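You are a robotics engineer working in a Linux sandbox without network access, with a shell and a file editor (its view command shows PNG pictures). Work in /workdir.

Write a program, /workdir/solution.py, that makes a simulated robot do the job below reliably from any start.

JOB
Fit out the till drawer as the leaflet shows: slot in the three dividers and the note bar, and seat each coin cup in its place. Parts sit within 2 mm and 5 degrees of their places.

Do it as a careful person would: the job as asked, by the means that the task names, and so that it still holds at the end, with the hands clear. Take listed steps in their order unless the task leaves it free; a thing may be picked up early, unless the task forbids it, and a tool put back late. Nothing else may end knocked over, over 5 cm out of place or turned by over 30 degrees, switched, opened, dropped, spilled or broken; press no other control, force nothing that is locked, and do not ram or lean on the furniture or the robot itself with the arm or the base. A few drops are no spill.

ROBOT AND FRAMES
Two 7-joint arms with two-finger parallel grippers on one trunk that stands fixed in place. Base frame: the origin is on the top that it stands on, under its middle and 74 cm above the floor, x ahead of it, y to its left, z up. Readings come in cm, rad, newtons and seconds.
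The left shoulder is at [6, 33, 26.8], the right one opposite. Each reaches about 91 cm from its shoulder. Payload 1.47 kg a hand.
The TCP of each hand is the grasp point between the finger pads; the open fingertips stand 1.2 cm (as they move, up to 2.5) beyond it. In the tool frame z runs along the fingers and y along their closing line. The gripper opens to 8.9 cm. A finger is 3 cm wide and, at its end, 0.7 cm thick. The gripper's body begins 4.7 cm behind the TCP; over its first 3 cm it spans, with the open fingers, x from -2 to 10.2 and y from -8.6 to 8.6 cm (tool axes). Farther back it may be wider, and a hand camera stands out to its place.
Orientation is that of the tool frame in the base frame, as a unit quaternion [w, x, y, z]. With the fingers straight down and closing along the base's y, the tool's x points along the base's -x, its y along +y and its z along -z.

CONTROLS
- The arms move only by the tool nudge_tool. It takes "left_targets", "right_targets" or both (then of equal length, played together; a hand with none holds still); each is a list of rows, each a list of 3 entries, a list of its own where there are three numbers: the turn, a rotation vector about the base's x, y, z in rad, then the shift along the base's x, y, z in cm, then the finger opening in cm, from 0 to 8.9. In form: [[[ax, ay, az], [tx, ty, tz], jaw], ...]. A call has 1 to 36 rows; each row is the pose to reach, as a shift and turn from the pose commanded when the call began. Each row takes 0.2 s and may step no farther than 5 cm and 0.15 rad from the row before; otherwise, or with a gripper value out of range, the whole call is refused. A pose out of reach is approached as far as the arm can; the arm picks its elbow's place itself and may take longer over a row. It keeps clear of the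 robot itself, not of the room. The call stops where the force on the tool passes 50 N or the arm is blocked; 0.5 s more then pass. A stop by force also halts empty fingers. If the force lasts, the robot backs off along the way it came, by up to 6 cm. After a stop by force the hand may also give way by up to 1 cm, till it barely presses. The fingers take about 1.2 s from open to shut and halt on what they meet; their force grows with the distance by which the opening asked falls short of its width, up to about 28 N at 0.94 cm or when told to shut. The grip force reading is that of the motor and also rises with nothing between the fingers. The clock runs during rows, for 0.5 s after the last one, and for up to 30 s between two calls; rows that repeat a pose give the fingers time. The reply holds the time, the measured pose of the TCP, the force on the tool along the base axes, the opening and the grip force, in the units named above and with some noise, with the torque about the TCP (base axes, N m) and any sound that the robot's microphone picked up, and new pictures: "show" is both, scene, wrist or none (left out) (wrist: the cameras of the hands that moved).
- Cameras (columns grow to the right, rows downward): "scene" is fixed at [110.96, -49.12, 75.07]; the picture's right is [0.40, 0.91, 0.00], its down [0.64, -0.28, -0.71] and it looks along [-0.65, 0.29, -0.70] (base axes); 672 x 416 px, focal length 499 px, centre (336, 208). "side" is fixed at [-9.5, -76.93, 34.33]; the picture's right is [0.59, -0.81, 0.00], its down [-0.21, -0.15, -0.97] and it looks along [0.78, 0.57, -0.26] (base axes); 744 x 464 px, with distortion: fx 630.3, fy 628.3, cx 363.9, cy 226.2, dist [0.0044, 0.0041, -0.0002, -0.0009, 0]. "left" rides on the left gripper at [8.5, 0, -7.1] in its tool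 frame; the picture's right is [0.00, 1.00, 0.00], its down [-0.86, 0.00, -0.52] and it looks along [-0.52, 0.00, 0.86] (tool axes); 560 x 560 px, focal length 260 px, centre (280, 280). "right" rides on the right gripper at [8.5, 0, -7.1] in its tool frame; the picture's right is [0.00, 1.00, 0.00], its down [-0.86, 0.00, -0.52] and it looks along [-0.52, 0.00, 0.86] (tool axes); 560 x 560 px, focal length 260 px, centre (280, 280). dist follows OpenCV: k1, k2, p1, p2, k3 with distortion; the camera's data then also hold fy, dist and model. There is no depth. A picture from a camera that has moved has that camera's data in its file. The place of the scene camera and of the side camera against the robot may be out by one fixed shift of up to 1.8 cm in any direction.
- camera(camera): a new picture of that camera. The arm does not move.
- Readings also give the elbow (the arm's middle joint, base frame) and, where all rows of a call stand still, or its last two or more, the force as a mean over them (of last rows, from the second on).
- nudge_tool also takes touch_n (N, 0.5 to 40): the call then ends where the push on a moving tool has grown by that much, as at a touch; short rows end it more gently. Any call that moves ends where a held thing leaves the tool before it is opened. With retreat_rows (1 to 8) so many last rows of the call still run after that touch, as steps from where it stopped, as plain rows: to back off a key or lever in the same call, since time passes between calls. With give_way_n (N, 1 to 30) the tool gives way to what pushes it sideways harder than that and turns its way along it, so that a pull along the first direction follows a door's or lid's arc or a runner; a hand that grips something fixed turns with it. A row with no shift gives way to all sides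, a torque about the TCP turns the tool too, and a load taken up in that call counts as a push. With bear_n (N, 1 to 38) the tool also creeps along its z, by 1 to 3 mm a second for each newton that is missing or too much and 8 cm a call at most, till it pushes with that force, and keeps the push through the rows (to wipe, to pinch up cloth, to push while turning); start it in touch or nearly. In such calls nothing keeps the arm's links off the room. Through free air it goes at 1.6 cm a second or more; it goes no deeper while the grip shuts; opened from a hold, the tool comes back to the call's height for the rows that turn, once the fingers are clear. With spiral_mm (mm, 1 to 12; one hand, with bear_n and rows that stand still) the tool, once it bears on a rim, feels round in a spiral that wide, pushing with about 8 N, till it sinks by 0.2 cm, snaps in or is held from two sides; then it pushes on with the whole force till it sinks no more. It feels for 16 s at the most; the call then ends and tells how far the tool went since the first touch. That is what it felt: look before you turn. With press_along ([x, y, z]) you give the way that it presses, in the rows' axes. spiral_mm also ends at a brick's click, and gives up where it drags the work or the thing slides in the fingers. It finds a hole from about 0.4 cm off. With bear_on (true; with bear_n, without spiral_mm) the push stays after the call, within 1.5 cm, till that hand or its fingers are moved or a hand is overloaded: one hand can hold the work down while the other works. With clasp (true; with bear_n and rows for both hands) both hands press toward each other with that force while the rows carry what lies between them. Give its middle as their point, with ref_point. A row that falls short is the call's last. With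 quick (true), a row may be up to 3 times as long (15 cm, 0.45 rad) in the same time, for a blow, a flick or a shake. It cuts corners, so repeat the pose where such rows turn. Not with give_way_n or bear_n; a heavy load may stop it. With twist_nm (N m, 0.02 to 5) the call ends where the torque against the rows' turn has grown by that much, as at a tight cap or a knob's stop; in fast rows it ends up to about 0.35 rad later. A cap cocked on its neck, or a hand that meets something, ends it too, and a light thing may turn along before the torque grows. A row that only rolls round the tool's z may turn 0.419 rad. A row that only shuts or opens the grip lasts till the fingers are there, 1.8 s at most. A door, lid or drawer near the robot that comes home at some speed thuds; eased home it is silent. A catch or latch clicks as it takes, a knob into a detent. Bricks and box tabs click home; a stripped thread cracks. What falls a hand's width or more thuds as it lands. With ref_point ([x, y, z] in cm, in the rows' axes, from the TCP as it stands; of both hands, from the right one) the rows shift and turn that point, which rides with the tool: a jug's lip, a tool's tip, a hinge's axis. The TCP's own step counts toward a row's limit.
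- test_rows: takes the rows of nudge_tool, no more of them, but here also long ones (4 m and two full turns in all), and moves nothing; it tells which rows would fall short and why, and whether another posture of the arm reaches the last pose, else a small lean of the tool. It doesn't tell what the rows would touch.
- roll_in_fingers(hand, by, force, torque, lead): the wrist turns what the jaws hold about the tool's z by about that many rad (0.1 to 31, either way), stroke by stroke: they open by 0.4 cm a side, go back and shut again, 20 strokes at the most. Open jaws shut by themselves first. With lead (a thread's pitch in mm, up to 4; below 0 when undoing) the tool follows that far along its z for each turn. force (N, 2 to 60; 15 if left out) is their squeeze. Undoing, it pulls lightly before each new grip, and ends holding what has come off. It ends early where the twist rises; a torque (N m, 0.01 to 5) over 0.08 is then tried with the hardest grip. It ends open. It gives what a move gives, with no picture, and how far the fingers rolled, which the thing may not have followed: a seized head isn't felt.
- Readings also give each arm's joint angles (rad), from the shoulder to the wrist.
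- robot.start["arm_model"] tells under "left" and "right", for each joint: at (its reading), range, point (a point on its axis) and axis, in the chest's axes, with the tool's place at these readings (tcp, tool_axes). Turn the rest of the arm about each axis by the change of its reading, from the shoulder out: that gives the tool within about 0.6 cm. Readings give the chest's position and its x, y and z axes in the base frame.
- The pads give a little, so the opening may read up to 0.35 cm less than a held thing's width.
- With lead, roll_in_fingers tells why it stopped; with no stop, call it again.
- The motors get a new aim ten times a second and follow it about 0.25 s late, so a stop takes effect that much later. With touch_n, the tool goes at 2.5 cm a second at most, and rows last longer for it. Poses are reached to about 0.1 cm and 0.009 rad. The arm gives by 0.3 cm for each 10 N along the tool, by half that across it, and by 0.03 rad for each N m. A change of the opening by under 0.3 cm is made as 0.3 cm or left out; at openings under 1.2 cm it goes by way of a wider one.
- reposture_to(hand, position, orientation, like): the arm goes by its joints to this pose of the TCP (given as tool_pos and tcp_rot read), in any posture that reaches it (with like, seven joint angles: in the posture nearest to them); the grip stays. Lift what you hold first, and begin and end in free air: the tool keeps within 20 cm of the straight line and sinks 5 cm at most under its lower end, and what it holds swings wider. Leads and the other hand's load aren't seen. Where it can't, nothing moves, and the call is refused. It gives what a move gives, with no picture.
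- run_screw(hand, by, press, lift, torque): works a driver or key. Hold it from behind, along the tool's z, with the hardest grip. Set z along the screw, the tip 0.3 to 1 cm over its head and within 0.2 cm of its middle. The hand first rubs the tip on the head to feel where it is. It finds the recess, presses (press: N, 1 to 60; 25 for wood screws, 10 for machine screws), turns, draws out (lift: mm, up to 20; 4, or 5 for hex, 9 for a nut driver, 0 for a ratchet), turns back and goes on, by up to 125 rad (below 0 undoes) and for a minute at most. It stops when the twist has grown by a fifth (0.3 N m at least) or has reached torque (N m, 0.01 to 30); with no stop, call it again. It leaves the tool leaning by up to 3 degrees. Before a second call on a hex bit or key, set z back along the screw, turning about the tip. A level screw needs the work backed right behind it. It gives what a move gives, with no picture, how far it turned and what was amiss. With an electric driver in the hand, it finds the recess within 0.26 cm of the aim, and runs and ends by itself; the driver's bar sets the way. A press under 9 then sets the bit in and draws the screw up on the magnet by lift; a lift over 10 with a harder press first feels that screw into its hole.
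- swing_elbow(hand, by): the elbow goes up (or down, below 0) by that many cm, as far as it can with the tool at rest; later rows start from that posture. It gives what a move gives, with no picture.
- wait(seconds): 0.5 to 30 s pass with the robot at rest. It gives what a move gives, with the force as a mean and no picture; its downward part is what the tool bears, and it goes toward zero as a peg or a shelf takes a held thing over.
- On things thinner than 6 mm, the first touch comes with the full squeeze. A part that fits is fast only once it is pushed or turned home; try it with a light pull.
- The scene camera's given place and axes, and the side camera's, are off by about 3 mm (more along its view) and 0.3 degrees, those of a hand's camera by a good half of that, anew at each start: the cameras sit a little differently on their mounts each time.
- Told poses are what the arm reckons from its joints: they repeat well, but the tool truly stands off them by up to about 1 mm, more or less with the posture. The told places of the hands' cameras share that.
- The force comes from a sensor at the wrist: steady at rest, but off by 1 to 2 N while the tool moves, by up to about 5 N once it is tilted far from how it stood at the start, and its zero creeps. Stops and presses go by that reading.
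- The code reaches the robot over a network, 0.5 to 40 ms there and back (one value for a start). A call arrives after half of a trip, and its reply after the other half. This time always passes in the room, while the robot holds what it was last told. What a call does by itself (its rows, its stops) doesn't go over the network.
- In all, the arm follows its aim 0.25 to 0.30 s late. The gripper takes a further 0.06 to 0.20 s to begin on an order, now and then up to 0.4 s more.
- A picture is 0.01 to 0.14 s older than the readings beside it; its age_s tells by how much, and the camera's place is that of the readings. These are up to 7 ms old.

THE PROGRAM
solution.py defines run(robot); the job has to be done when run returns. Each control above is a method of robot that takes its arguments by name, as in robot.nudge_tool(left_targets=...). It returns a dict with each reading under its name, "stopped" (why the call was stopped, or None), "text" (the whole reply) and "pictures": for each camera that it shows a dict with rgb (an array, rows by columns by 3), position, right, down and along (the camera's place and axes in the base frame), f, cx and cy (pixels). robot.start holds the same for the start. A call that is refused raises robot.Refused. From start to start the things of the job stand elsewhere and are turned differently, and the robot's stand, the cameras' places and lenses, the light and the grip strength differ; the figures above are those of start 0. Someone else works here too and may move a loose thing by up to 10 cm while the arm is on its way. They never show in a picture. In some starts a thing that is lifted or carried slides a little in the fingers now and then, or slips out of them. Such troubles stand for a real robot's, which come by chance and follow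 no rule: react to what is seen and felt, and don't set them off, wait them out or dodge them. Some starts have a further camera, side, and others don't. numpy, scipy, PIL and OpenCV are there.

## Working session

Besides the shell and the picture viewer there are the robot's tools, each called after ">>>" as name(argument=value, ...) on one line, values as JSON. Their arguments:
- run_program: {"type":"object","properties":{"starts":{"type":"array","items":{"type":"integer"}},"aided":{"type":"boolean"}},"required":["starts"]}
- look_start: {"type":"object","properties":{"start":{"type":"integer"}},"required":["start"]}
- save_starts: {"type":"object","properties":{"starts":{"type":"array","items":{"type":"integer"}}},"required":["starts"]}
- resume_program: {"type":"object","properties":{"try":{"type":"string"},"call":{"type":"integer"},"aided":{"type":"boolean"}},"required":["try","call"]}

Start 0 reads:
clock: 0.0
left_tool_pos: [38.97, -3.27, 30.51]
left_tcp_rot: [0.0, -0.001, 1.0, 0.0]
left_wrist_force: [0.0, 0.0, 0.0]
left_ft_torque: [0.0, 0.0, 0.0]
left_width: 8.88
left_grip_force: 0.2
left_joint angles: [0.757, 0.037, 0.077, 1.777, -0.003, 1.328, -2.306]
left_elbow: [10.3, 28.4, 55.92]
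right_tool_pos: [45.41, -45.21, 26.87]
right_tcp_rot: [0.0, -0.001, 1.0, 0.0]
right_wrist_force: [0.0, 0.0, 0.0]
right_ft_torque: [0.0, 0.0, 0.0]
right_width: 8.88
right_grip_force: 0.0
right_joint angles: [-1.311, -0.361, 0.888, 2.142, 0.293, 1.248, 2.59]
right_elbow: [8.09, -24.89, 55.4]
chest position: [-0.0, 0.01, 26.77]
chest axes: [[1.0, 0.0004, 0.0], [-0.0004, 1.0, 0.0], [0.0, 0.0, 1.0]]
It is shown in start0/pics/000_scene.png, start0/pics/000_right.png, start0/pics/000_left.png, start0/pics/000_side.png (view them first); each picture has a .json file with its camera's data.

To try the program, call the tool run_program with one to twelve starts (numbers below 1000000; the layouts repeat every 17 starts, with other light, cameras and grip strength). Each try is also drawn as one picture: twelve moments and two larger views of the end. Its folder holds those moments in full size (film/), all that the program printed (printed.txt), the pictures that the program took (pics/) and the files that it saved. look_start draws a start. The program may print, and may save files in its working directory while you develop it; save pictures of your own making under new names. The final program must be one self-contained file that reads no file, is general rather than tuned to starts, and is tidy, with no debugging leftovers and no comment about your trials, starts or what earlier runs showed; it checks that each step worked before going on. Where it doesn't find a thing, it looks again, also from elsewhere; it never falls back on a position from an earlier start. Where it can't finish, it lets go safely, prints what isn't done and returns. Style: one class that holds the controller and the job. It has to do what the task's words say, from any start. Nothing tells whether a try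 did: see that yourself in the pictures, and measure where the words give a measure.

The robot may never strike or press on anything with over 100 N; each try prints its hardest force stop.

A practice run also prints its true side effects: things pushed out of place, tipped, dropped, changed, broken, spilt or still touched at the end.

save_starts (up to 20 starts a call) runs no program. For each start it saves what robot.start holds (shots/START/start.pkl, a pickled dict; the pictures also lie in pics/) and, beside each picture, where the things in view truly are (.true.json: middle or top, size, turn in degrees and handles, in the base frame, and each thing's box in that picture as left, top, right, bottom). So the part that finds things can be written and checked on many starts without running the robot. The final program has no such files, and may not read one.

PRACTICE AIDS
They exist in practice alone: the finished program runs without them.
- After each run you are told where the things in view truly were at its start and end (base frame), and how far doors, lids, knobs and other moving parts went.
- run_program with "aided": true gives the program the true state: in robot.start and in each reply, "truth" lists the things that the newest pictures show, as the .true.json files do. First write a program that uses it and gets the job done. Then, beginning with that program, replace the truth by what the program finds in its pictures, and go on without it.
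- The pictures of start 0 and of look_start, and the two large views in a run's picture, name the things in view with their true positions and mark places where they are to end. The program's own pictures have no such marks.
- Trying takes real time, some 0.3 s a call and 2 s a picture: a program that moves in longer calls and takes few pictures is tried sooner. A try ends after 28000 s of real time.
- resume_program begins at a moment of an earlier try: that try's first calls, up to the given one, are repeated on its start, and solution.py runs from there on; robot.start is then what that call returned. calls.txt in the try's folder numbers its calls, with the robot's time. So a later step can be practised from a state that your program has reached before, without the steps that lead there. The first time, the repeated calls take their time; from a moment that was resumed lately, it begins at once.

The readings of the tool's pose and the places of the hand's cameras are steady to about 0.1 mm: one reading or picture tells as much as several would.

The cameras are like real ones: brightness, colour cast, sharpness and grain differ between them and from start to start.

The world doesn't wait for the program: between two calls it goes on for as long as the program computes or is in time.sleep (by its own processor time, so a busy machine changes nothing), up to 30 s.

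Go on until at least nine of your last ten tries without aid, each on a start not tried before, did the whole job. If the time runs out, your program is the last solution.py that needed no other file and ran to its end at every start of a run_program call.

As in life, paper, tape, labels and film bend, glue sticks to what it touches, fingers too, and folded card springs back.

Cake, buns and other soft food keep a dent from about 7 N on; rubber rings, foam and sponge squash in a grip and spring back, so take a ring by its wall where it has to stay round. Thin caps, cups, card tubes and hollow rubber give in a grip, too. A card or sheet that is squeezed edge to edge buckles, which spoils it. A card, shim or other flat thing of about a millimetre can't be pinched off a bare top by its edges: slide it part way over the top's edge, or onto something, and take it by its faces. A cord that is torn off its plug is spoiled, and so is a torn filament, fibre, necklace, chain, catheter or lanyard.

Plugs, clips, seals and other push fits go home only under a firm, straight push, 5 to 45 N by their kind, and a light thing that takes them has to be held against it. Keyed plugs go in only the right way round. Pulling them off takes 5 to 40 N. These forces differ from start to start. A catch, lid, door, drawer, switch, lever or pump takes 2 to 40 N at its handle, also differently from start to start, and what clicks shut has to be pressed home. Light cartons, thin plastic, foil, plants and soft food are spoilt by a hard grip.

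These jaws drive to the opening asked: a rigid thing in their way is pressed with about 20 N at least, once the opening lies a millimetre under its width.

```bash
cd /workdir; ls -laR . | head -50; cat start0/pics/*.json; nproc; free -g; python3 -c "import sys,cv2,numpy,scipy;print(sys.version,cv2.__version__,numpy.__version__,scipy.__version__)"
```

```text
.:
total 16
drwxr-xr-x  4 agent agent 4096 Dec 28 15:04 .
drwxr-xr-x 22 root  root  4096 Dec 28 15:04 ..
drwxr-xr-x  2 agent agent 4096 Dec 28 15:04 pics
drwxr-xr-x  3 agent agent 4096 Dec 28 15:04 start0

./pics:
total 8
drwxr-xr-x 2 agent agent 4096 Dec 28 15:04 .
drwxr-xr-x 4 agent agent 4096 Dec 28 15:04 ..

./start0:
total 12
drwxr-xr-x 3 agent agent 4096 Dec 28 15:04 .
drwxr-xr-x 4 agent agent 4096 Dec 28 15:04 ..
drwxr-xr-x 2 agent agent 4096 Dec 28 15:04 pics

./start0/pics:
total 1704
drwxr-xr-x 2 agent agent   4096 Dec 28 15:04 .
drwxr-xr-x 3 agent agent   4096 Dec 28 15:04 ..
-rw-r--r-- 1 agent agent    190 Jan  1  1970 000_left.json
-rw-r--r-- 1 agent agent 421783 Jan  1  1970 000_left.png
-rw-r--r-- 1 agent agent    190 Jan  1  1970 000_right.json
-rw-r--r-- 1 agent agent 362382 Jan  1  1970 000_right.png
-rw-r--r-- 1 agent agent    194 Jan  1  1970 000_scene.json
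-rw-r--r-- 1 agent agent 453671 Jan  1  1970 000_scene.png
-rw-r--r-- 1 agent agent    273 Jan  1  1970 000_side.json
-rw-r--r-- 1 agent agent 478071 Jan  1  1970 000_side.png
{"position": [30.59, -3.21, 37.5], "right": [-0.0031, 1.0, 0.0018], "down": [0.8556, 0.0017, 0.5176], "along": [0.5176, 0.0032, -0.8556], "f": 259.5, "cx": 280.0, "cy": 280.0, "age_s": 0.03}{"position": [36.95, -45.29, 33.83], "right": [-0.003, 1.0, 0.0007], "down": [0.8559, 0.0022, 0.517], "along": [0.517, 0.0022, -0.8559], "f": 259.5, "cx": 280.0, "cy": 280.0, "age_s": 0.036}{"position": [110.96, -49.12, 75.07], "right": [0.4039, 0.9148, 0.0], "down": [0.641, -0.283, -0.7134], "along": [-0.6527, 0.2881, -0.7007], "f": 498.8, "cx": 336.0, "cy": 208.0, "age_s": 0.022}{"position": [-9.5, -76.93, 34.33], "right": [0.5861, -0.8102, 0.0], "down": [-0.2098, -0.1518, -0.9659], "along": [0.7826, 0.5661, -0.259], "f": 630.3, "cx": 363.9, "cy": 226.2, "fy": 628.3, "dist": [0.0044, 0.0041, -0.0002, -0.0009, 0], "model": "radial", "age_s": 0.053}2
               total        used        free      shared  buff/cache   available
Mem:               3           0           3           0           0           3
Swap:              0           0           0
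3.13.15 (main, Aug  5 2026, 12:25:43) [GCC 15.3.0] 4.12.0 2.3.5 1.16.1
```

View /workdir/start0/pics/000_scene.png

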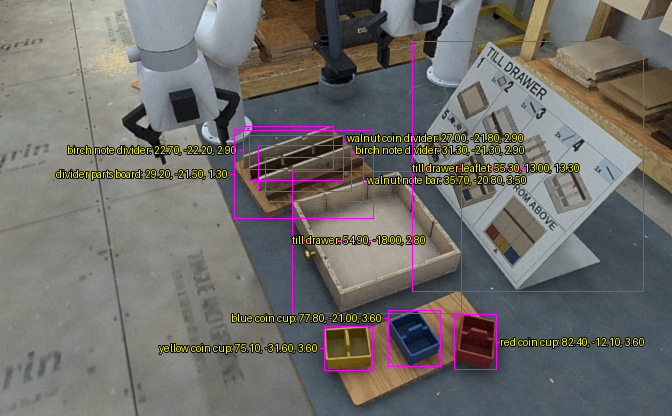

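View /workdir/start0/pics/000_right.png

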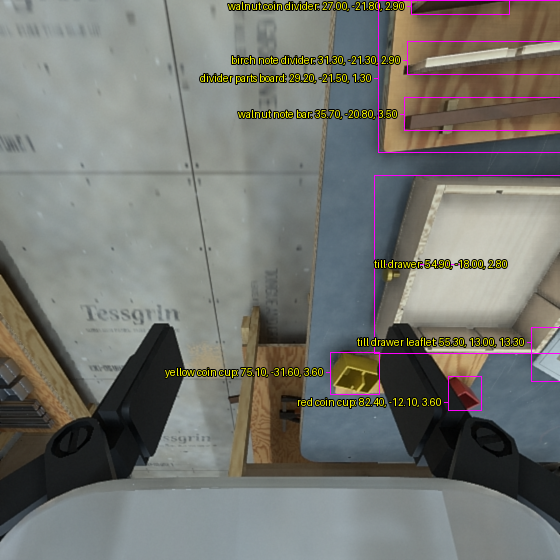

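View /workdir/start0/pics/000_left.png

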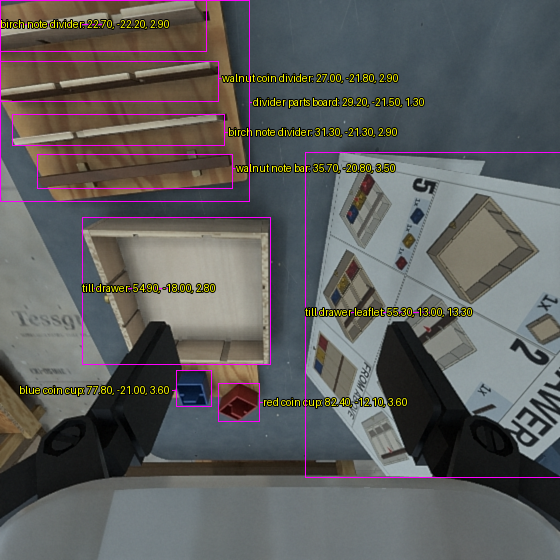

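View /workdir/start0/pics/000_side.png

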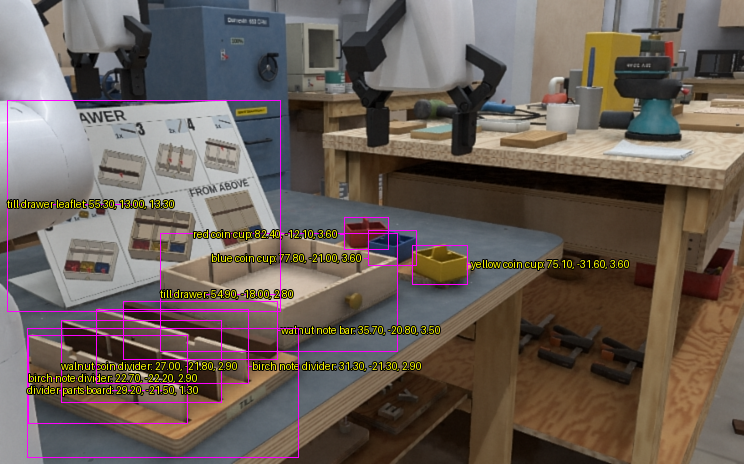

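>>> save_starts(starts=[0,1,2,3,4,5,6,7,8,9,10,11,12,13,14,15,16,17,18,19])

```text
shots/0: start.pkl, pics/000_scene.true.json, pics/000_right.true.json, pics/000_left.true.json, pics/000_side.true.json
shots/1: start.pkl, pics/000_scene.true.json, pics/000_right.true.json, pics/000_left.true.json, pics/000_side.true.json
shots/2: start.pkl, pics/000_scene.true.json, pics/000_right.true.json, pics/000_left.true.json, pics/000_side.true.json
shots/3: start.pkl, pics/000_scene.true.json, pics/000_right.true.json, pics/000_left.true.json, pics/000_side.true.json
shots/4: start.pkl, pics/000_scene.true.json, pics/000_right.true.json, pics/000_left.true.json, pics/000_side.true.json
shots/5: start.pkl, pics/000_scene.true.json, pics/000_right.true.json, pics/000_left.true.json, pics/000_side.true.json
shots/6: start.pkl, pics/000_scene.true.json, pics/000_right.true.json, pics/000_left.true.json, pics/000_side.true.json
shots/7: start.pkl, pics/000_scene.true.json, pics/000_right.true.json, pics/000_left.true.json, pics/000_side.true.json
start 8: the simulator could not run this start; take another
shots/9: start.pkl, pics/000_scene.true.json, pics/000_right.true.json, pics/000_left.true.json, pics/000_side.true.json
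shots/10: start.pkl, pics/000_scene.true.json, pics/000_right.true.json, pics/000_left.true.json, pics/000_side.true.json
shots/11: start.pkl, pics/000_scene.true.json, pics/000_right.true.json, pics/000_left.true.json, pics/000_side.true.json
shots/12: start.pkl, pics/000_scene.true.json, pics/000_right.true.json, pics/000_left.true.json, pics/000_side.true.json
shots/13: start.pkl, pics/000_scene.true.json, pics/000_right.true.json, pics/000_left.true.json, pics/000_side.true.json
shots/14: start.pkl, pics/000_scene.true.json, pics/000_right.true.json, pics/000_left.true.json, pics/000_side.true.json
shots/15: start.pkl, pics/000_scene.true.json, pics/000_right.true.json, pics/000_left.true.json, pics/000_side.true.json
shots/16: start.pkl, pics/000_scene.true.json, pics/000_right.true.json, pics/000_left.true.json, pics/000_side.true.json
shots/17: start.pkl, pics/000_scene.true.json, pics/000_right.true.json, pics/000_left.true.json, pics/000_side.true.json
shots/18: start.pkl, pics/000_scene.true.json, pics/000_right.true.json, pics/000_left.true.json, pics/000_side.true.json
shots/19: start.pkl, pics/000_scene.true.json, pics/000_right.true.json, pics/000_left.true.json, pics/000_side.true.json
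```

```bash
cd /workdir; ls -R shots | head -40; cat shots/0/pics/*scene*.true.json
```

```text
shots:
0
1
10
11
12
13
14
15
16
17
18
19
2
3
4
5
6
7
9

shots/0:
pics
start.pkl

shots/0/pics:
000_left.json
000_left.png
000_left.true.json
000_right.json
000_right.png
000_right.true.json
000_scene.json
000_scene.png
000_scene.true.json
000_side.json
000_side.png
000_side.true.json

shots/1:
{"time_s": 0.0, "things": [{"name": "till drawer", "centre": [54.9, -18.0, 2.8], "size": [24.6, 26.0, 5.6], "yaw": -1.0, "tilt": 0, "foot_top_z": [0.0, 5.6], "box": [292, 171, 461, 313]}, {"name": "walnut coin divider", "centre": [27.0, -21.8, 2.9], "size": [23.5, 0.6, 4.5], "yaw": 96.0, "tilt": 0, "foot_top_z": [0.6, 5.1], "box": [249, 135, 343, 180]}, {"name": "birch note divider", "centre": [22.7, -22.2, 2.9], "size": [22.9, 0.6, 4.5], "yaw": 96.0, "tilt": 0, "foot_top_z": [0.6, 5.1], "box": [243, 126, 333, 169]}, {"name": "birch note divider", "centre": [31.3, -21.3, 2.9], "size": [22.9, 0.6, 4.5], "yaw": -84.0, "tilt": 0, "foot_top_z": [0.6, 5.1], "box": [258, 145, 351, 191]}, {"name": "walnut note bar", "centre": [35.7, -20.8, 3.5], "size": [23.5, 1.2, 1.8], "yaw": 96.0, "tilt": 0, "foot_top_z": [2.6, 4.4], "box": [265, 157, 363, 201]}, {"name": "red coin cup", "centre": [82.4, -12.1, 3.6], "size": [7.1, 5.5, 4.8], "yaw": -40.0, "tilt": 0, "foot_top_z": [1.2, 6.0], "box": [454, 314, 496, 369]}, {"name": "yellow coin cup", "centre": [75.1, -31.6, 3.6], "size": [7.1, 5.5, 4.8], "yaw": 71.0, "tilt": 0, "foot_top_z": [1.2, 6.0], "box": [324, 326, 372, 370]}, {"name": "blue coin cup", "centre": [77.8, -21.0, 3.6], "size": [7.1, 5.5, 4.8], "yaw": 1.0, "tilt": 0, "foot_top_z": [1.2, 6.0], "box": [388, 310, 440, 366]}, {"name": "till drawer leaflet", "centre": [55.3, 13.0, 13.3], "size":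 [42.0, 19.3, 26.5], "yaw": -3.0, "tilt": 0, "foot_top_z": [0.0, 26.5], "box": [412, 41, 643, 291]}, {"name": "divider parts board", "centre": [29.2, -21.5, 1.3], "size": [18.5, 26.5, 2.6], "yaw": 6.0, "tilt": 0, "foot_top_z": [0.0, 2.6], "box": [234, 130, 373, 218]}]}
```

```bash
cd /workdir; cat > ls_truth.py <<'E'
import json,glob,pickle,sys
for s in sorted(int(p.split('/')[1]) for p in glob.glob('shots/*')):
    th={}
    for f in sorted(glob.glob(f'shots/{s}/pics/*.true.json')):
        for t in json.load(open(f))['things']:
            th[(t['name'],tuple(t['centre']))]=t
    st=pickle.load(open(f'shots/{s}/start.pkl','rb'))
    print('==',s,st['left_tool_pos'],st['right_tool_pos'],list(st['pictures']),st['pictures']['scene']['position'], st['chest position'])
    for k,t in sorted(th.items()):
        print('   ',t['name'].ljust(22),t['centre'],t['size'],t['yaw'],{a:b for a,b in t.items() if a not in('name','centre','size','yaw','tilt','box','foot_top_z')} or '')
E
python3 ls_truth.py; python3 -c "
import pickle
st=pickle.load(open('shots/0/start.pkl','rb'))
for k,v in st.items():
    if k!='pictures': print(k,v)
print({k:v for k,v in st['pictures']['left'].items() if k!='rgb'})
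"
```

```text
== 0 [38.97, -3.27, 30.51] [45.41, -45.21, 26.87] ['scene', 'right', 'left', 'side'] [110.96 -49.12  75.07] [-0.0, 0.01, 26.77]
    birch note divider     [22.7, -22.2, 2.9] [22.9, 0.6, 4.5] 96.0 
    birch note divider     [31.3, -21.3, 2.9] [22.9, 0.6, 4.5] -84.0 
    blue coin cup          [77.8, -21.0, 3.6] [7.1, 5.5, 4.8] 1.0 
    divider parts board    [29.2, -21.5, 1.3] [18.5, 26.5, 2.6] 6.0 
    red coin cup           [82.4, -12.1, 3.6] [7.1, 5.5, 4.8] -40.0 
    till drawer            [54.9, -18.0, 2.8] [24.6, 26.0, 5.6] -1.0 
    till drawer leaflet    [55.3, 13.0, 13.3] [42.0, 19.3, 26.5] -3.0 
    walnut coin divider    [27.0, -21.8, 2.9] [23.5, 0.6, 4.5] 96.0 
    walnut note bar        [35.7, -20.8, 3.5] [23.5, 1.2, 1.8] 96.0 
    yellow coin cup        [75.1, -31.6, 3.6] [7.1, 5.5, 4.8] 71.0 
== 1 [46.29, -1.54, 30.92] [45.46, -45.19, 27.86] ['scene', 'right', 'left', 'side'] [112.65 -52.2   70.2 ] [-0.01, 0.01, 26.8]
    birch note divider     [22.8, -23.7, 2.9] [22.9, 0.6, 4.5] 98.0 
    birch note divider     [31.3, -22.5, 2.9] [22.9, 0.6, 4.5] -82.0 
    blue coin cup          [73.3, -22.5, 3.6] [7.1, 5.5, 4.8] -21.0 
    divider parts board    [29.2, -22.8, 1.3] [18.5, 26.5, 2.6] 8.0 
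    red coin cup           [79.1, -9.2, 3.6] [7.1, 5.5, 4.8] -167.0 
    till drawer            [54.5, -15.0, 2.8] [24.6, 26.0, 5.6] 0.0 
    till drawer leaflet    [59.0, 14.1, 13.3] [42.0, 19.3, 26.5] -10.0 
    walnut coin divider    [27.0, -23.1, 2.9] [23.5, 0.6, 4.5] 98.0 
    walnut note bar        [35.7, -21.9, 3.5] [23.5, 1.2, 1.8] 98.0 
    yellow coin cup        [77.1, -37.3, 3.1] [7.1, 5.5, 4.8] 9.0 
== 2 [46.21, 2.49, 35.64] [42.33, -48.12, 26.64] ['scene', 'right', 'left', 'side'] [120.29 -54.84  63.32] [0.01, -0.01, 26.79]
    birch note divider     [23.2, -23.6, 2.9] [22.9, 0.6, 4.5] 94.0 
    birch note divider     [31.8, -23.0, 2.9] [22.9, 0.6, 4.5] -86.0 
    blue coin cup          [78.4, -22.6, 3.6] [7.1, 5.5, 4.8] 2.0 
    divider parts board    [29.7, -23.1, 1.3] [18.5, 26.5, 2.6] 4.0 
    red coin cup           [81.6, -12.8, 3.6] [7.1, 5.5, 4.8] 130.0 
    till drawer            [55.0, -15.0, 2.8] [24.6, 26.0, 5.6] -4.0 
    till drawer leaflet    [57.1, 13.7, 13.3] [42.0, 19.3, 26.5] 3.0 
    walnut coin divider    [27.5, -23.3, 2.9] [23.5, 0.6, 4.5] 94.0 
    walnut note bar        [36.2, -22.7, 3.5] [23.5, 1.2, 1.8] 94.0 
    yellow coin cup        [72.2, -35.4, 3.3] [7.1, 5.5, 4.8] -18.0 
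== 3 [46.25, -1.2, 34.87] [37.23, -45.51, 35.86] ['scene', 'right', 'left', 'side'] [ 95.59 -51.78  88.17] [-0.01, -0.01, 26.81]
    birch note divider     [20.8, -21.0, 2.9] [22.9, 0.6, 4.5] 107.0 
    birch note divider     [29.0, -18.5, 2.9] [22.9, 0.6, 4.5] -73.0 
    blue coin cup          [83.7, -12.6, 3.2] [7.1, 5.5, 4.8] 88.0 
    divider parts board    [27.0, -19.1, 1.3] [18.5, 26.5, 2.6] 17.0 
    red coin cup           [71.9, -7.2, 3.3] [7.1, 5.5, 4.8] -80.0 
    till drawer            [54.8, -15.0, 2.8] [24.6, 26.0, 5.6] 0.0 
    till drawer leaflet    [49.4, 16.5, 13.3] [42.0, 19.3, 26.5] 9.0 
    walnut coin divider    [24.9, -19.7, 2.9] [23.5, 0.6, 4.5] 107.0 
    walnut note bar        [33.2, -17.2, 3.5] [23.5, 1.2, 1.8] 107.0 
    yellow coin cup        [75.1, -31.1, 3.6] [7.1, 5.5, 4.8] 85.0 
== 4 [46.27, 0.8, 25.89] [45.46, -45.15, 26.98] ['scene', 'right', 'left', 'side'] [119.72 -48.75  72.15] [-0.01, 0.0, 26.8]
    birch note divider     [19.1, -20.2, 2.9] [22.9, 0.6, 4.5] 98.0 
    birch note divider     [27.6, -19.0, 2.9] [22.9, 0.6, 4.5] -82.0 
    blue coin cup          [74.3, -23.8, 3.6] [7.1, 5.5, 4.8] -30.0 
    divider parts board    [25.5, -19.3, 1.3] [18.5, 26.5, 2.6] 8.0 
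    red coin cup           [77.8, -11.8, 3.6] [7.1, 5.5, 4.8] -133.0 
    till drawer            [52.8, -18.8, 2.8] [24.6, 26.0, 5.6] 12.0 
    till drawer leaflet    [54.5, 14.7, 13.3] [42.0, 19.3, 26.5] 9.0 
    walnut coin divider    [23.3, -19.6, 2.9] [23.5, 0.6, 4.5] 98.0 
    walnut note bar        [31.9, -18.4, 3.5] [23.5, 1.2, 1.8] 98.0 
    yellow coin cup        [78.3, -34.8, 3.6] [7.1, 5.5, 4.8] -180.0 
== 5 [46.26, -0.54, 27.43] [35.4, -29.86, 33.21] ['scene', 'right', 'left', 'side'] [ 123.74 -100.62   79.85] [-0.02, -0.01, 26.8]
    birch note divider     [23.1, -20.1, 2.9] [22.9, 0.6, 4.5] 87.0 
    birch note divider     [31.7, -20.6, 2.9] [22.9, 0.6, 4.5] -93.0 
    blue coin cup          [75.1, -23.0, 3.6] [7.1, 5.5, 4.8] 83.0 
    divider parts board    [29.6, -20.5, 1.3] [18.5, 26.5, 2.6] -3.0 
    red coin cup           [75.5, -11.0, 3.6] [7.1, 5.5, 4.8] -102.0 
    till drawer            [55.8, -15.8, 2.8] [24.6, 26.0, 5.6] 1.0 
    till drawer leaflet    [49.3, 14.5, 13.3] [42.0, 19.3, 26.5] -2.0 
    walnut coin divider    [27.4, -20.3, 2.9] [23.5, 0.6, 4.5] 87.0 
    walnut note bar        [36.1, -20.8, 3.5] [23.5, 1.2, 1.8] 87.0 
    yellow coin cup        [77.2, -34.4, 3.6] [7.1, 5.5, 4.8] 98.0 
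== 6 [46.18, 1.64, 34.98] [36.38, -47.39, 26.48] ['scene', 'right', 'left', 'side'] [104.21 -59.51  80.24] [0.02, -0.02, 26.79]
    birch note divider     [23.1, -23.2, 2.9] [22.9, 0.6, 4.5] 87.0 
    birch note divider     [31.7, -23.7, 2.9] [22.9, 0.6, 4.5] -93.0 
    blue coin cup          [76.8, -19.9, 3.6] [7.1, 5.5, 4.8] 88.0 
    divider parts board    [29.6, -23.6, 1.3] [18.5, 26.5, 2.6] -3.0 
    red coin cup           [82.9, -10.5, 3.6] [7.1, 5.5, 4.8] 72.0 
    till drawer            [55.9, -16.1, 2.8] [24.6, 26.0, 5.6] 6.0 
    till drawer leaflet    [61.4, 13.2, 13.3] [42.0, 19.3, 26.5] -1.0 
    walnut coin divider    [27.4, -23.4, 2.9] [23.5, 0.6, 4.5] 87.0 
    walnut note bar        [36.0, -23.9, 3.5] [23.5, 1.2, 1.8] 87.0 
    yellow coin cup        [76.7, -35.2, 3.6] [7.1, 5.5, 4.8] 174.0 
== 7 [39.0, -3.23, 32.78] [38.25, -40.88, 35.18] ['scene', 'right', 'left', 'side'] [108.19 -42.26  81.12] [0.0, 0.0, 26.8]
    birch note divider     [21.7, -23.0, 2.9] [22.9, 0.6, 4.5] 107.0 
    birch note divider     [29.9, -20.5, 2.9] [22.9, 0.6, 4.5] -73.0 
    blue coin cup          [74.8, -20.2, 3.6] [7.1, 5.5, 4.8] -77.0 
    divider parts board    [27.9, -21.1, 1.3] [18.5, 26.5, 2.6] 17.0 
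    red coin cup           [73.7, -11.4, 3.6] [7.1, 5.5, 4.8] 4.0 
    till drawer            [54.9, -17.9, 2.8] [24.6, 26.0, 5.6] -1.0 
    till drawer leaflet    [52.8, 16.2, 13.3] [42.0, 19.3, 26.5] 6.0 
    walnut coin divider    [25.8, -21.8, 2.9] [23.5, 0.6, 4.5] 107.0 
    walnut note bar        [34.1, -19.2, 3.5] [23.5, 1.2, 1.8] 107.0 
    yellow coin cup        [75.3, -31.8, 3.6] [7.1, 5.5, 4.8] -143.0 
== 9 [46.24, 1.18, 29.31] [36.94, -40.06, 31.68] ['scene', 'right', 'left', 'side'] [102.78 -53.42  84.72] [0.02, 0.02, 26.83]
    birch note divider     [23.4, -20.4, 2.9] [22.9, 0.6, 4.5] 84.0 
    birch note divider     [32.0, -21.3, 2.9] [22.9, 0.6, 4.5] -96.0 
    blue coin cup          [81.7, -22.0, 3.6] [7.1, 5.5, 4.8] -141.0 
    divider parts board    [29.9, -21.1, 1.3] [18.5, 26.5, 2.6] -6.0 
    red coin cup           [73.2, -17.0, 3.6] [7.1, 5.5, 4.8] -94.0 
    till drawer            [54.5, -15.7, 2.8] [24.6, 26.0, 5.6] 0.0 
    till drawer leaflet    [44.1, 15.8, 13.3] [42.0, 19.3, 26.5] 9.0 
    walnut coin divider    [27.7, -20.9, 2.9] [23.5, 0.6, 4.5] 84.0 
    walnut note bar        [36.4, -21.8, 3.5] [23.5, 1.2, 1.8] 84.0 
    yellow coin cup        [76.2, -33.8, 3.6] [7.1, 5.5, 4.8] 167.0 
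== 10 [46.24, 2.13, 34.41] [66.52, -33.03, 21.57] ['scene', 'right', 'left', 'side'] [113.46 -44.8   78.76] [0.0, 0.01, 26.82]
    birch note divider     [23.0, -20.4, 2.9] [22.9, 0.6, 4.5] 82.0 
    birch note divider     [31.5, -21.6, 2.9] [22.9, 0.6, 4.5] -98.0 
    blue coin cup          [80.3, -22.1, 3.6] [7.1, 5.5, 4.8] -137.0 
    coin cup board         [77.2, -22.1, 0.6] [11.0, 26.5, 1.2] 5.0 
    divider parts board    [29.4, -21.3, 1.3] [18.5, 26.5, 2.6] -8.0 
    red coin cup           [83.7, -11.9, 3.1] [7.1, 5.5, 4.8] 96.0 
    till drawer            [55.9, -15.5, 2.8] [24.6, 26.0, 5.6] -3.0 
    till drawer leaflet    [43.5, 17.4, 13.3] [42.0, 19.3, 26.5] 7.0 
    walnut coin divider    [27.2, -21.0, 2.9] [23.5, 0.6, 4.5] 82.0 
    walnut note bar        [35.8, -22.3, 3.5] [23.5, 1.2, 1.8] 82.0 
    yellow coin cup        [71.3, -35.9, 3.2] [7.1, 5.5, 4.8] -161.0 
== 11 [51.73, 1.35, 28.7] [43.55, -46.55, 25.66] ['scene', 'right', 'left', 'side'] [145.25 -55.58  88.91] [-0.0, -0.01, 26.79]
    birch note divider     [22.1, -22.1, 2.9] [22.9, 0.6, 4.5] 93.0 
    birch note divider     [30.7, -21.7, 2.9] [22.9, 0.6, 4.5] -87.0 
    blue coin cup          [76.4, -20.0, 3.6] [7.1, 5.5, 4.8] 3.0 
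    coin cup board         [76.4, -20.0, 0.6] [11.0, 26.5, 1.2] 3.0 
    divider parts board    [28.6, -21.8, 1.3] [18.5, 26.5, 2.6] 3.0 
    red coin cup           [82.8, -10.9, 3.3] [7.1, 5.5, 4.8] -15.0 
    till drawer            [52.9, -17.4, 2.8] [24.6, 26.0, 5.6] 1.0 
    till drawer leaflet    [45.2, 14.3, 13.3] [42.0, 19.3, 26.5] 4.0 
    walnut coin divider    [26.4, -21.9, 2.9] [23.5, 0.6, 4.5] 93.0 
    walnut note bar        [35.1, -21.5, 3.5] [23.5, 1.2, 1.8] 93.0 
    yellow coin cup        [70.0, -30.7, 3.3] [7.1, 5.5, 4.8] 179.0 
== 12 [46.25, -0.02, 31.72] [66.53, -33.06, 21.65] ['scene', 'right', 'left', 'side'] [175.9  -91.43  97.37] [-0.0, 0.01, 26.81]
    birch note divider     [22.0, -22.2, 2.9] [22.9, 0.6, 4.5] 85.0 
    birch note divider     [30.6, -22.9, 2.9] [22.9, 0.6, 4.5] -95.0 
    blue coin cup          [74.3, -24.8, 3.6] [7.1, 5.5, 4.8] -66.0 
    coin cup board         [77.6, -22.7, 0.6] [11.0, 26.5, 1.2] 0.0 
    divider parts board    [28.5, -22.7, 1.3] [18.5, 26.5, 2.6] -5.0 
    red coin cup           [82.8, -14.5, 3.6] [7.1, 5.5, 4.8] -164.0 
    till drawer            [54.8, -14.5, 2.8] [24.6, 26.0, 5.6] -177.0 
    till drawer leaflet    [51.5, 13.8, 13.3] [42.0, 19.3, 26.5] -7.0 
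    walnut coin divider    [26.3, -22.5, 2.9] [23.5, 0.6, 4.5] 85.0 
    walnut note bar        [35.0, -23.2, 3.5] [23.5, 1.2, 1.8] 85.0 
    yellow coin cup        [75.5, -35.8, 3.6] [7.1, 5.5, 4.8] 128.0 
== 13 [46.25, -0.71, 33.49] [36.31, -48.66, 31.54] ['scene', 'right', 'left', 'side'] [122.05 -46.62  68.86] [-0.01, 0.0, 26.81]
    birch note divider     [22.2, -21.8, 2.9] [22.9, 0.6, 4.5] 88.0 
    birch note divider     [30.8, -22.1, 2.9] [22.9, 0.6, 4.5] -92.0 
    blue coin cup          [82.7, -22.9, 3.6] [7.1, 5.5, 4.8] 99.0 
    divider parts board    [28.7, -22.0, 1.3] [18.5, 26.5, 2.6] -2.0 
    red coin cup           [83.4, -12.8, 3.6] [7.1, 5.5, 4.8] -22.0 
    till drawer            [53.6, -18.5, 2.8] [24.6, 26.0, 5.6] -6.0 
    till drawer leaflet    [45.0, 12.8, 13.3] [42.0, 19.3, 26.5] -3.0 
    walnut coin divider    [26.5, -22.0, 2.9] [23.5, 0.6, 4.5] 88.0 
    walnut note bar        [35.2, -22.3, 3.5] [23.5, 1.2, 1.8] 88.0 
    yellow coin cup        [74.8, -33.5, 3.6] [7.1, 5.5, 4.8] 8.0 
== 14 [46.24, -2.09, 29.43] [34.9, -40.44, 33.77] ['scene', 'right', 'left', 'side'] [117.87 -50.9   66.02] [0.0, 0.0, 26.81]
    birch note divider     [23.0, -23.0, 2.9] [22.9, 0.6, 4.5] 96.0 
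    birch note divider     [31.5, -22.1, 2.9] [22.9, 0.6, 4.5] -84.0 
    blue coin cup          [82.1, -20.7, 3.6] [7.1, 5.5, 4.8] -159.0 
    divider parts board    [29.4, -22.3, 1.3] [18.5, 26.5, 2.6] 6.0 
    red coin cup           [80.9, -10.6, 3.6] [7.1, 5.5, 4.8] 106.0 
    till drawer            [54.5, -15.0, 2.8] [24.6, 26.0, 5.6] 0.0 
    till drawer leaflet    [58.9, 16.4, 13.3] [42.0, 19.3, 26.5] -9.0 
    walnut coin divider    [27.3, -22.6, 2.9] [23.5, 0.6, 4.5] 96.0 
    walnut note bar        [35.9, -21.7, 3.5] [23.5, 1.2, 1.8] 96.0 
    yellow coin cup        [70.4, -36.8, 3.3] [7.1, 5.5, 4.8] 40.0 
== 15 [50.91, 0.84, 31.61] [54.91, -33.04, 31.5] ['scene', 'right', 'left', 'side'] [104.09 -68.04  73.99] [-0.01, 0.0, 26.81]
    birch note divider     [21.5, -24.8, 2.9] [22.9, 0.6, 4.5] 92.0 
    birch note divider     [30.1, -24.5, 2.9] [22.9, 0.6, 4.5] -88.0 
    blue coin cup          [73.8, -23.5, 3.6] [7.1, 5.5, 4.8] 81.0 
    coin cup board         [77.4, -22.8, 0.6] [11.0, 26.5, 1.2] 3.0 
    divider parts board    [28.0, -24.6, 1.3] [18.5, 26.5, 2.6] 2.0 
    red coin cup           [82.7, -8.2, 3.2] [7.1, 5.5, 4.8] -25.0 
    till drawer            [53.1, -18.9, 2.8] [24.6, 26.0, 5.6] -91.0 
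    till drawer leaflet    [53.4, 14.6, 13.3] [42.0, 19.3, 26.5] -13.0 
    walnut coin divider    [25.8, -24.7, 2.9] [23.5, 0.6, 4.5] 92.0 
    walnut note bar        [34.5, -24.3, 3.5] [23.5, 1.2, 1.8] 92.0 
    yellow coin cup        [76.9, -34.1, 3.6] [7.1, 5.5, 4.8] 119.0 
== 16 [46.02, -4.82, 23.0] [36.35, -45.96, 35.99] ['scene', 'right', 'left', 'side'] [115.05 -51.32  74.94] [-0.01, -0.0, 26.82]
    birch note divider     [22.1, -21.9, 2.9] [22.9, 0.6, 4.5] 91.0 
    birch note divider     [30.7, -21.8, 2.9] [22.9, 0.6, 4.5] -89.0 
    blue coin cup          [73.2, -23.5, 3.6] [7.1, 5.5, 4.8] -113.0 
    coin cup board         [76.1, -22.3, 0.6] [11.0, 26.5, 1.2] 3.0 
    divider parts board    [28.6, -21.8, 1.3] [18.5, 26.5, 2.6] 1.0 
    red coin cup           [73.6, -11.0, 3.6] [7.1, 5.5, 4.8] 157.0 
    till drawer            [53.9, -23.3, 2.8] [24.6, 26.0, 5.6] -174.0 
    till drawer leaflet    [44.0, 16.3, 13.3] [42.0, 19.3, 26.5] 6.0 
    walnut coin divider    [26.4, -21.8, 2.9] [23.5, 0.6, 4.5] 91.0 
    walnut note bar        [35.1, -21.7, 3.5] [23.5, 1.2, 1.8] 91.0 
    yellow coin cup        [78.3, -33.4, 3.6] [7.1, 5.5, 4.8] -40.0 
== 17 [51.11, 2.75, 34.59] [40.97, -43.41, 31.74] ['scene', 'right', 'left', 'side'] [143.42 -62.03  87.3 ] [0.01, 0.0, 26.81]
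    birch note divider     [22.7, -22.2, 2.9] [22.9, 0.6, 4.5] 96.0 
    birch note divider     [31.3, -21.3, 2.9] [22.9, 0.6, 4.5] -84.0 
    blue coin cup          [77.8, -21.0, 3.6] [7.1, 5.5, 4.8] 1.0 
    divider parts board    [29.2, -21.5, 1.3] [18.5, 26.5, 2.6] 6.0 
    red coin cup           [82.4, -12.1, 3.6] [7.1, 5.5, 4.8] -40.0 
    till drawer            [54.9, -18.0, 2.8] [24.6, 26.0, 5.6] -1.0 
    till drawer leaflet    [55.3, 12.9, 13.3] [42.0, 19.3, 26.5] -3.0 
    walnut coin divider    [27.0, -21.8, 2.9] [23.5, 0.6, 4.5] 96.0 
    walnut note bar        [35.7, -20.9, 3.5] [23.5, 1.2, 1.8] 96.0 
    yellow coin cup        [75.1, -31.7, 3.6] [7.1, 5.5, 4.8] 71.0 
== 18 [49.03, 3.08, 30.33] [44.58, -43.79, 32.97] ['scene', 'right', 'left', 'side'] [111.17 -62.55  65.55] [0.0, -0.02, 26.79]
    birch note divider     [22.8, -23.7, 2.9] [22.9, 0.6, 4.5] 98.0 
    birch note divider     [31.3, -22.5, 2.9] [22.9, 0.6, 4.5] -82.0 
    blue coin cup          [73.3, -22.5, 3.6] [7.1, 5.5, 4.8] -21.0 
    divider parts board    [29.2, -22.8, 1.3] [18.5, 26.5, 2.6] 8.0 
    red coin cup           [79.1, -9.2, 3.6] [7.1, 5.5, 4.8] -167.0 
    till drawer            [54.5, -15.0, 2.8] [24.6, 26.0, 5.6] 0.0 
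    till drawer leaflet    [59.0, 14.1, 13.3] [42.0, 19.3, 26.5] -10.0 
    walnut coin divider    [27.0, -23.1, 2.9] [23.5, 0.6, 4.5] 98.0 
    walnut note bar        [35.7, -21.9, 3.5] [23.5, 1.2, 1.8] 98.0 
    yellow coin cup        [77.1, -37.3, 3.1] [7.1, 5.5, 4.8] 9.0 
== 19 [46.21, 2.11, 27.94] [49.06, -43.89, 25.41] ['scene', 'right', 'left', 'side'] [122.49 -39.6   66.56] [-0.0, -0.0, 26.79]
    birch note divider     [23.2, -23.6, 2.9] [22.9, 0.6, 4.5] 94.0 
    birch note divider     [31.8, -23.0, 2.9] [22.9, 0.6, 4.5] -86.0 
    blue coin cup          [78.4, -22.5, 3.6] [7.1, 5.5, 4.8] 2.0 
    coin cup board         [78.4, -22.5, 0.6] [11.0, 26.5, 1.2] 2.0 
    divider parts board    [29.7, -23.1, 1.3] [18.5, 26.5, 2.6] 4.0 
    red coin cup           [81.6, -12.8, 3.6] [7.1, 5.5, 4.8] 130.0 
    till drawer            [55.0, -14.9, 2.8] [24.6, 26.0, 5.6] -4.0 
    till drawer leaflet    [57.1, 13.8, 13.3] [42.0, 19.3, 26.5] 3.0 
    walnut coin divider    [27.5, -23.3, 2.9] [23.5, 0.6, 4.5] 94.0 
    walnut note bar        [36.2, -22.7, 3.5] [23.5, 1.2, 1.8] 94.0 
    yellow coin cup        [72.2, -35.4, 3.3] [7.1, 5.5, 4.8] -18.0 
stopped None
text clock: 0.0
left_tool_pos: [38.97, -3.27, 30.51]
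left_tcp_rot: [0.0, -0.001, 1.0, 0.0]
left_wrist_force: [0.0, 0.0, 0.0]
left_ft_torque: [0.0, 0.0, 0.0]
left_width: 8.88
left_grip_force: 0.2
left_joint angles: [0.757, 0.037, 0.077, 1.777, -0.003, 1.328, -2.306]
left_elbow: [10.3, 28.4, 55.92]
right_tool_pos: [45.41, -45.21, 26.87]
right_tcp_rot: [0.0, -0.001, 1.0, 0.0]
right_wrist_force: [0.0, 0.0, 0.0]
right_ft_torque: [0.0, 0.0, 0.0]
right_width: 8.88
right_grip_force: 0.0
right_joint angles: [-1.311, -0.361, 0.888, 2.142, 0.293, 1.248, 2.59]
right_elbow: [8.09, -24.89, 55.4]
chest position: [-0.0, 0.01, 26.77]
chest axes: [[1.0, 0.0004, 0.0], [-0.0004, 1.0, 0.0], [0.0, 0.0, 1.0]]
clock 0.0
left_tool_pos [38.97, -3.27, 30.51]
left_tcp_rot [0.0, -0.001, 1.0, 0.0]
left_wrist_force [0.0, 0.0, 0.0]
left_ft_torque [0.0, 0.0, 0.0]
left_width 8.88
left_grip_force 0.2
left_joint angles [0.757, 0.037, 0.077, 1.777, -0.003, 1.328, -2.306]
left_elbow [10.3, 28.4, 55.92]
right_tool_pos [45.41, -45.21, 26.87]
right_tcp_rot [0.0, -0.001, 1.0, 0.0]
right_wrist_force [0.0, 0.0, 0.0]
right_ft_torque [0.0, 0.0, 0.0]
right_width 8.88
right_grip_force 0.0
right_joint angles [-1.311, -0.361, 0.888, 2.142, 0.293, 1.248, 2.59]
right_elbow [8.09, -24.89, 55.4]
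chest position [-0.0, 0.01, 26.77]
chest axes [[1.0, 0.0004, 0.0], [-0.0004, 1.0, 0.0], [0.0, 0.0, 1.0]]
arm_model {'left': {'at': [0.75765, 0.037, 0.07767, 1.7764, -0.00367, 1.32837, -2.30488], 'range': [[-3.05433, 3.05433], [-2.02458, 2.05949], [-3.05433, 3.05433], [-0.05236, 3.15905], [-3.05433, 3.05433], [-1.65806, 3.10669], [-3.05433, 3.05433]], 'point': [[6.0, 33.0, 0.0], [6.0, 33.0, 0.0], [6.79, 32.26, 29.28], [10.31, 28.37, 29.09], [33.87, 2.34, 28.39], [33.87, 2.34, 28.39], [38.97, -3.3, 18.69]], 'axis': [[0.0, 0.0, -1.0], [0.6872, 0.7265, 0.0], [-0.0269, 0.0254, -0.9993], [0.7414, 0.6711, -0.0029], [-0.651, 0.7202, 0.24], [0.742, 0.6704, 0.0007], [-0.0005, -0.0004, 1.0]], 'slides': [False, False, False, False, False, False, False], 'tcp': [38.98, -3.29, 3.71], 'tool_axes': [[-1.0, -0.0008, -0.0005], [-0.0008, 1.0, 0.0004], [0.0005, 0.0004, -1.0]]}, 'right': {'at': [-1.31004, -0.36146, 0.88785, 2.141, 0.29322, 1.24791, 2.59042], 'range': [[-3.05433, 3.05433], [-2.02458, 2.05949], [-3.05433, 3.05433], [-0.05236, 3.15905], [-3.05433, 3.05433], [-1.65806, 3.10669], [-3.05433, 3.05433]], 'point': [[6.0, -33.0, 0.0], [6.0, -33.0, 0.0], [3.33, -22.99, 27.41], [8.06, -24.93, 28.58], [38.92, -41.25, 24.76], [38.92, -41.25, 24.76], [45.4, -45.23, 15.06]], 'axis': [[0.0, 0.0, 1.0], [0.9662, 0.2577, 0.0], [-0.0912, 0.3418, 0.9354], [0.4227, 0.8637, -0.2744], [0.8082, -0.4962, -0.3171], [0.5232, 0.8522, -0.0002], [0.0001, -0.0004, -1.0]], 'slides': [False, False, False, False, False, False, False], 'tcp': [45.4, -45.23, 0.08], 'tool_axes': [[-1.0, -0.0005, -0.0001], [-0.0005, 1.0, -0.0004], [0.0001, -0.0004, -1.0]]}}
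{'position': array([30.59, -3.21, 37.5 ]), 'right': array([-0.0031,  1.    ,  0.0018]), 'down': array([0.8556, 0.0017, 0.5176]), 'along': array([ 0.5176,  0.0032, -0.8556]), 'f': 259.5, 'cx': 280.0, 'cy': 280.0, 'age_s': 0.03}
```

```bash
cd /workdir; mkdir -p v; python3 -c "
import cv2,numpy as np
S=[0,1,2,3,4,5,6,7,9,10,11,12,13,14,15,16,17,18]
ims=[cv2.imread(f'shots/{s}/pics/000_scene.png') for s in S]
print([i.shape for i in ims])
ims=[cv2.putText(cv2.resize(i,(672,416)),str(s),(5,25),0,1,(0,255,255),2) for i,s in zip(ims,S)]
for k in range(2):
    a=ims[k*9:k*9+9]
    cv2.imwrite(f'v/scenes{k}.jpg',np.vstack([np.hstack(a[r*3:r*3+3]) for r in range(3)]),[1,90])
"
```

```text
[(416, 672, 3), (416, 672, 3), (416, 672, 3), (416, 672, 3), (416, 672, 3), (416, 672, 3), (416, 672, 3), (416, 672, 3), (416, 672, 3), (416, 672, 3), (416, 672, 3), (416, 672, 3), (416, 672, 3), (416, 672, 3), (416, 672, 3), (416, 672, 3), (416, 672, 3), (416, 672, 3)]
```

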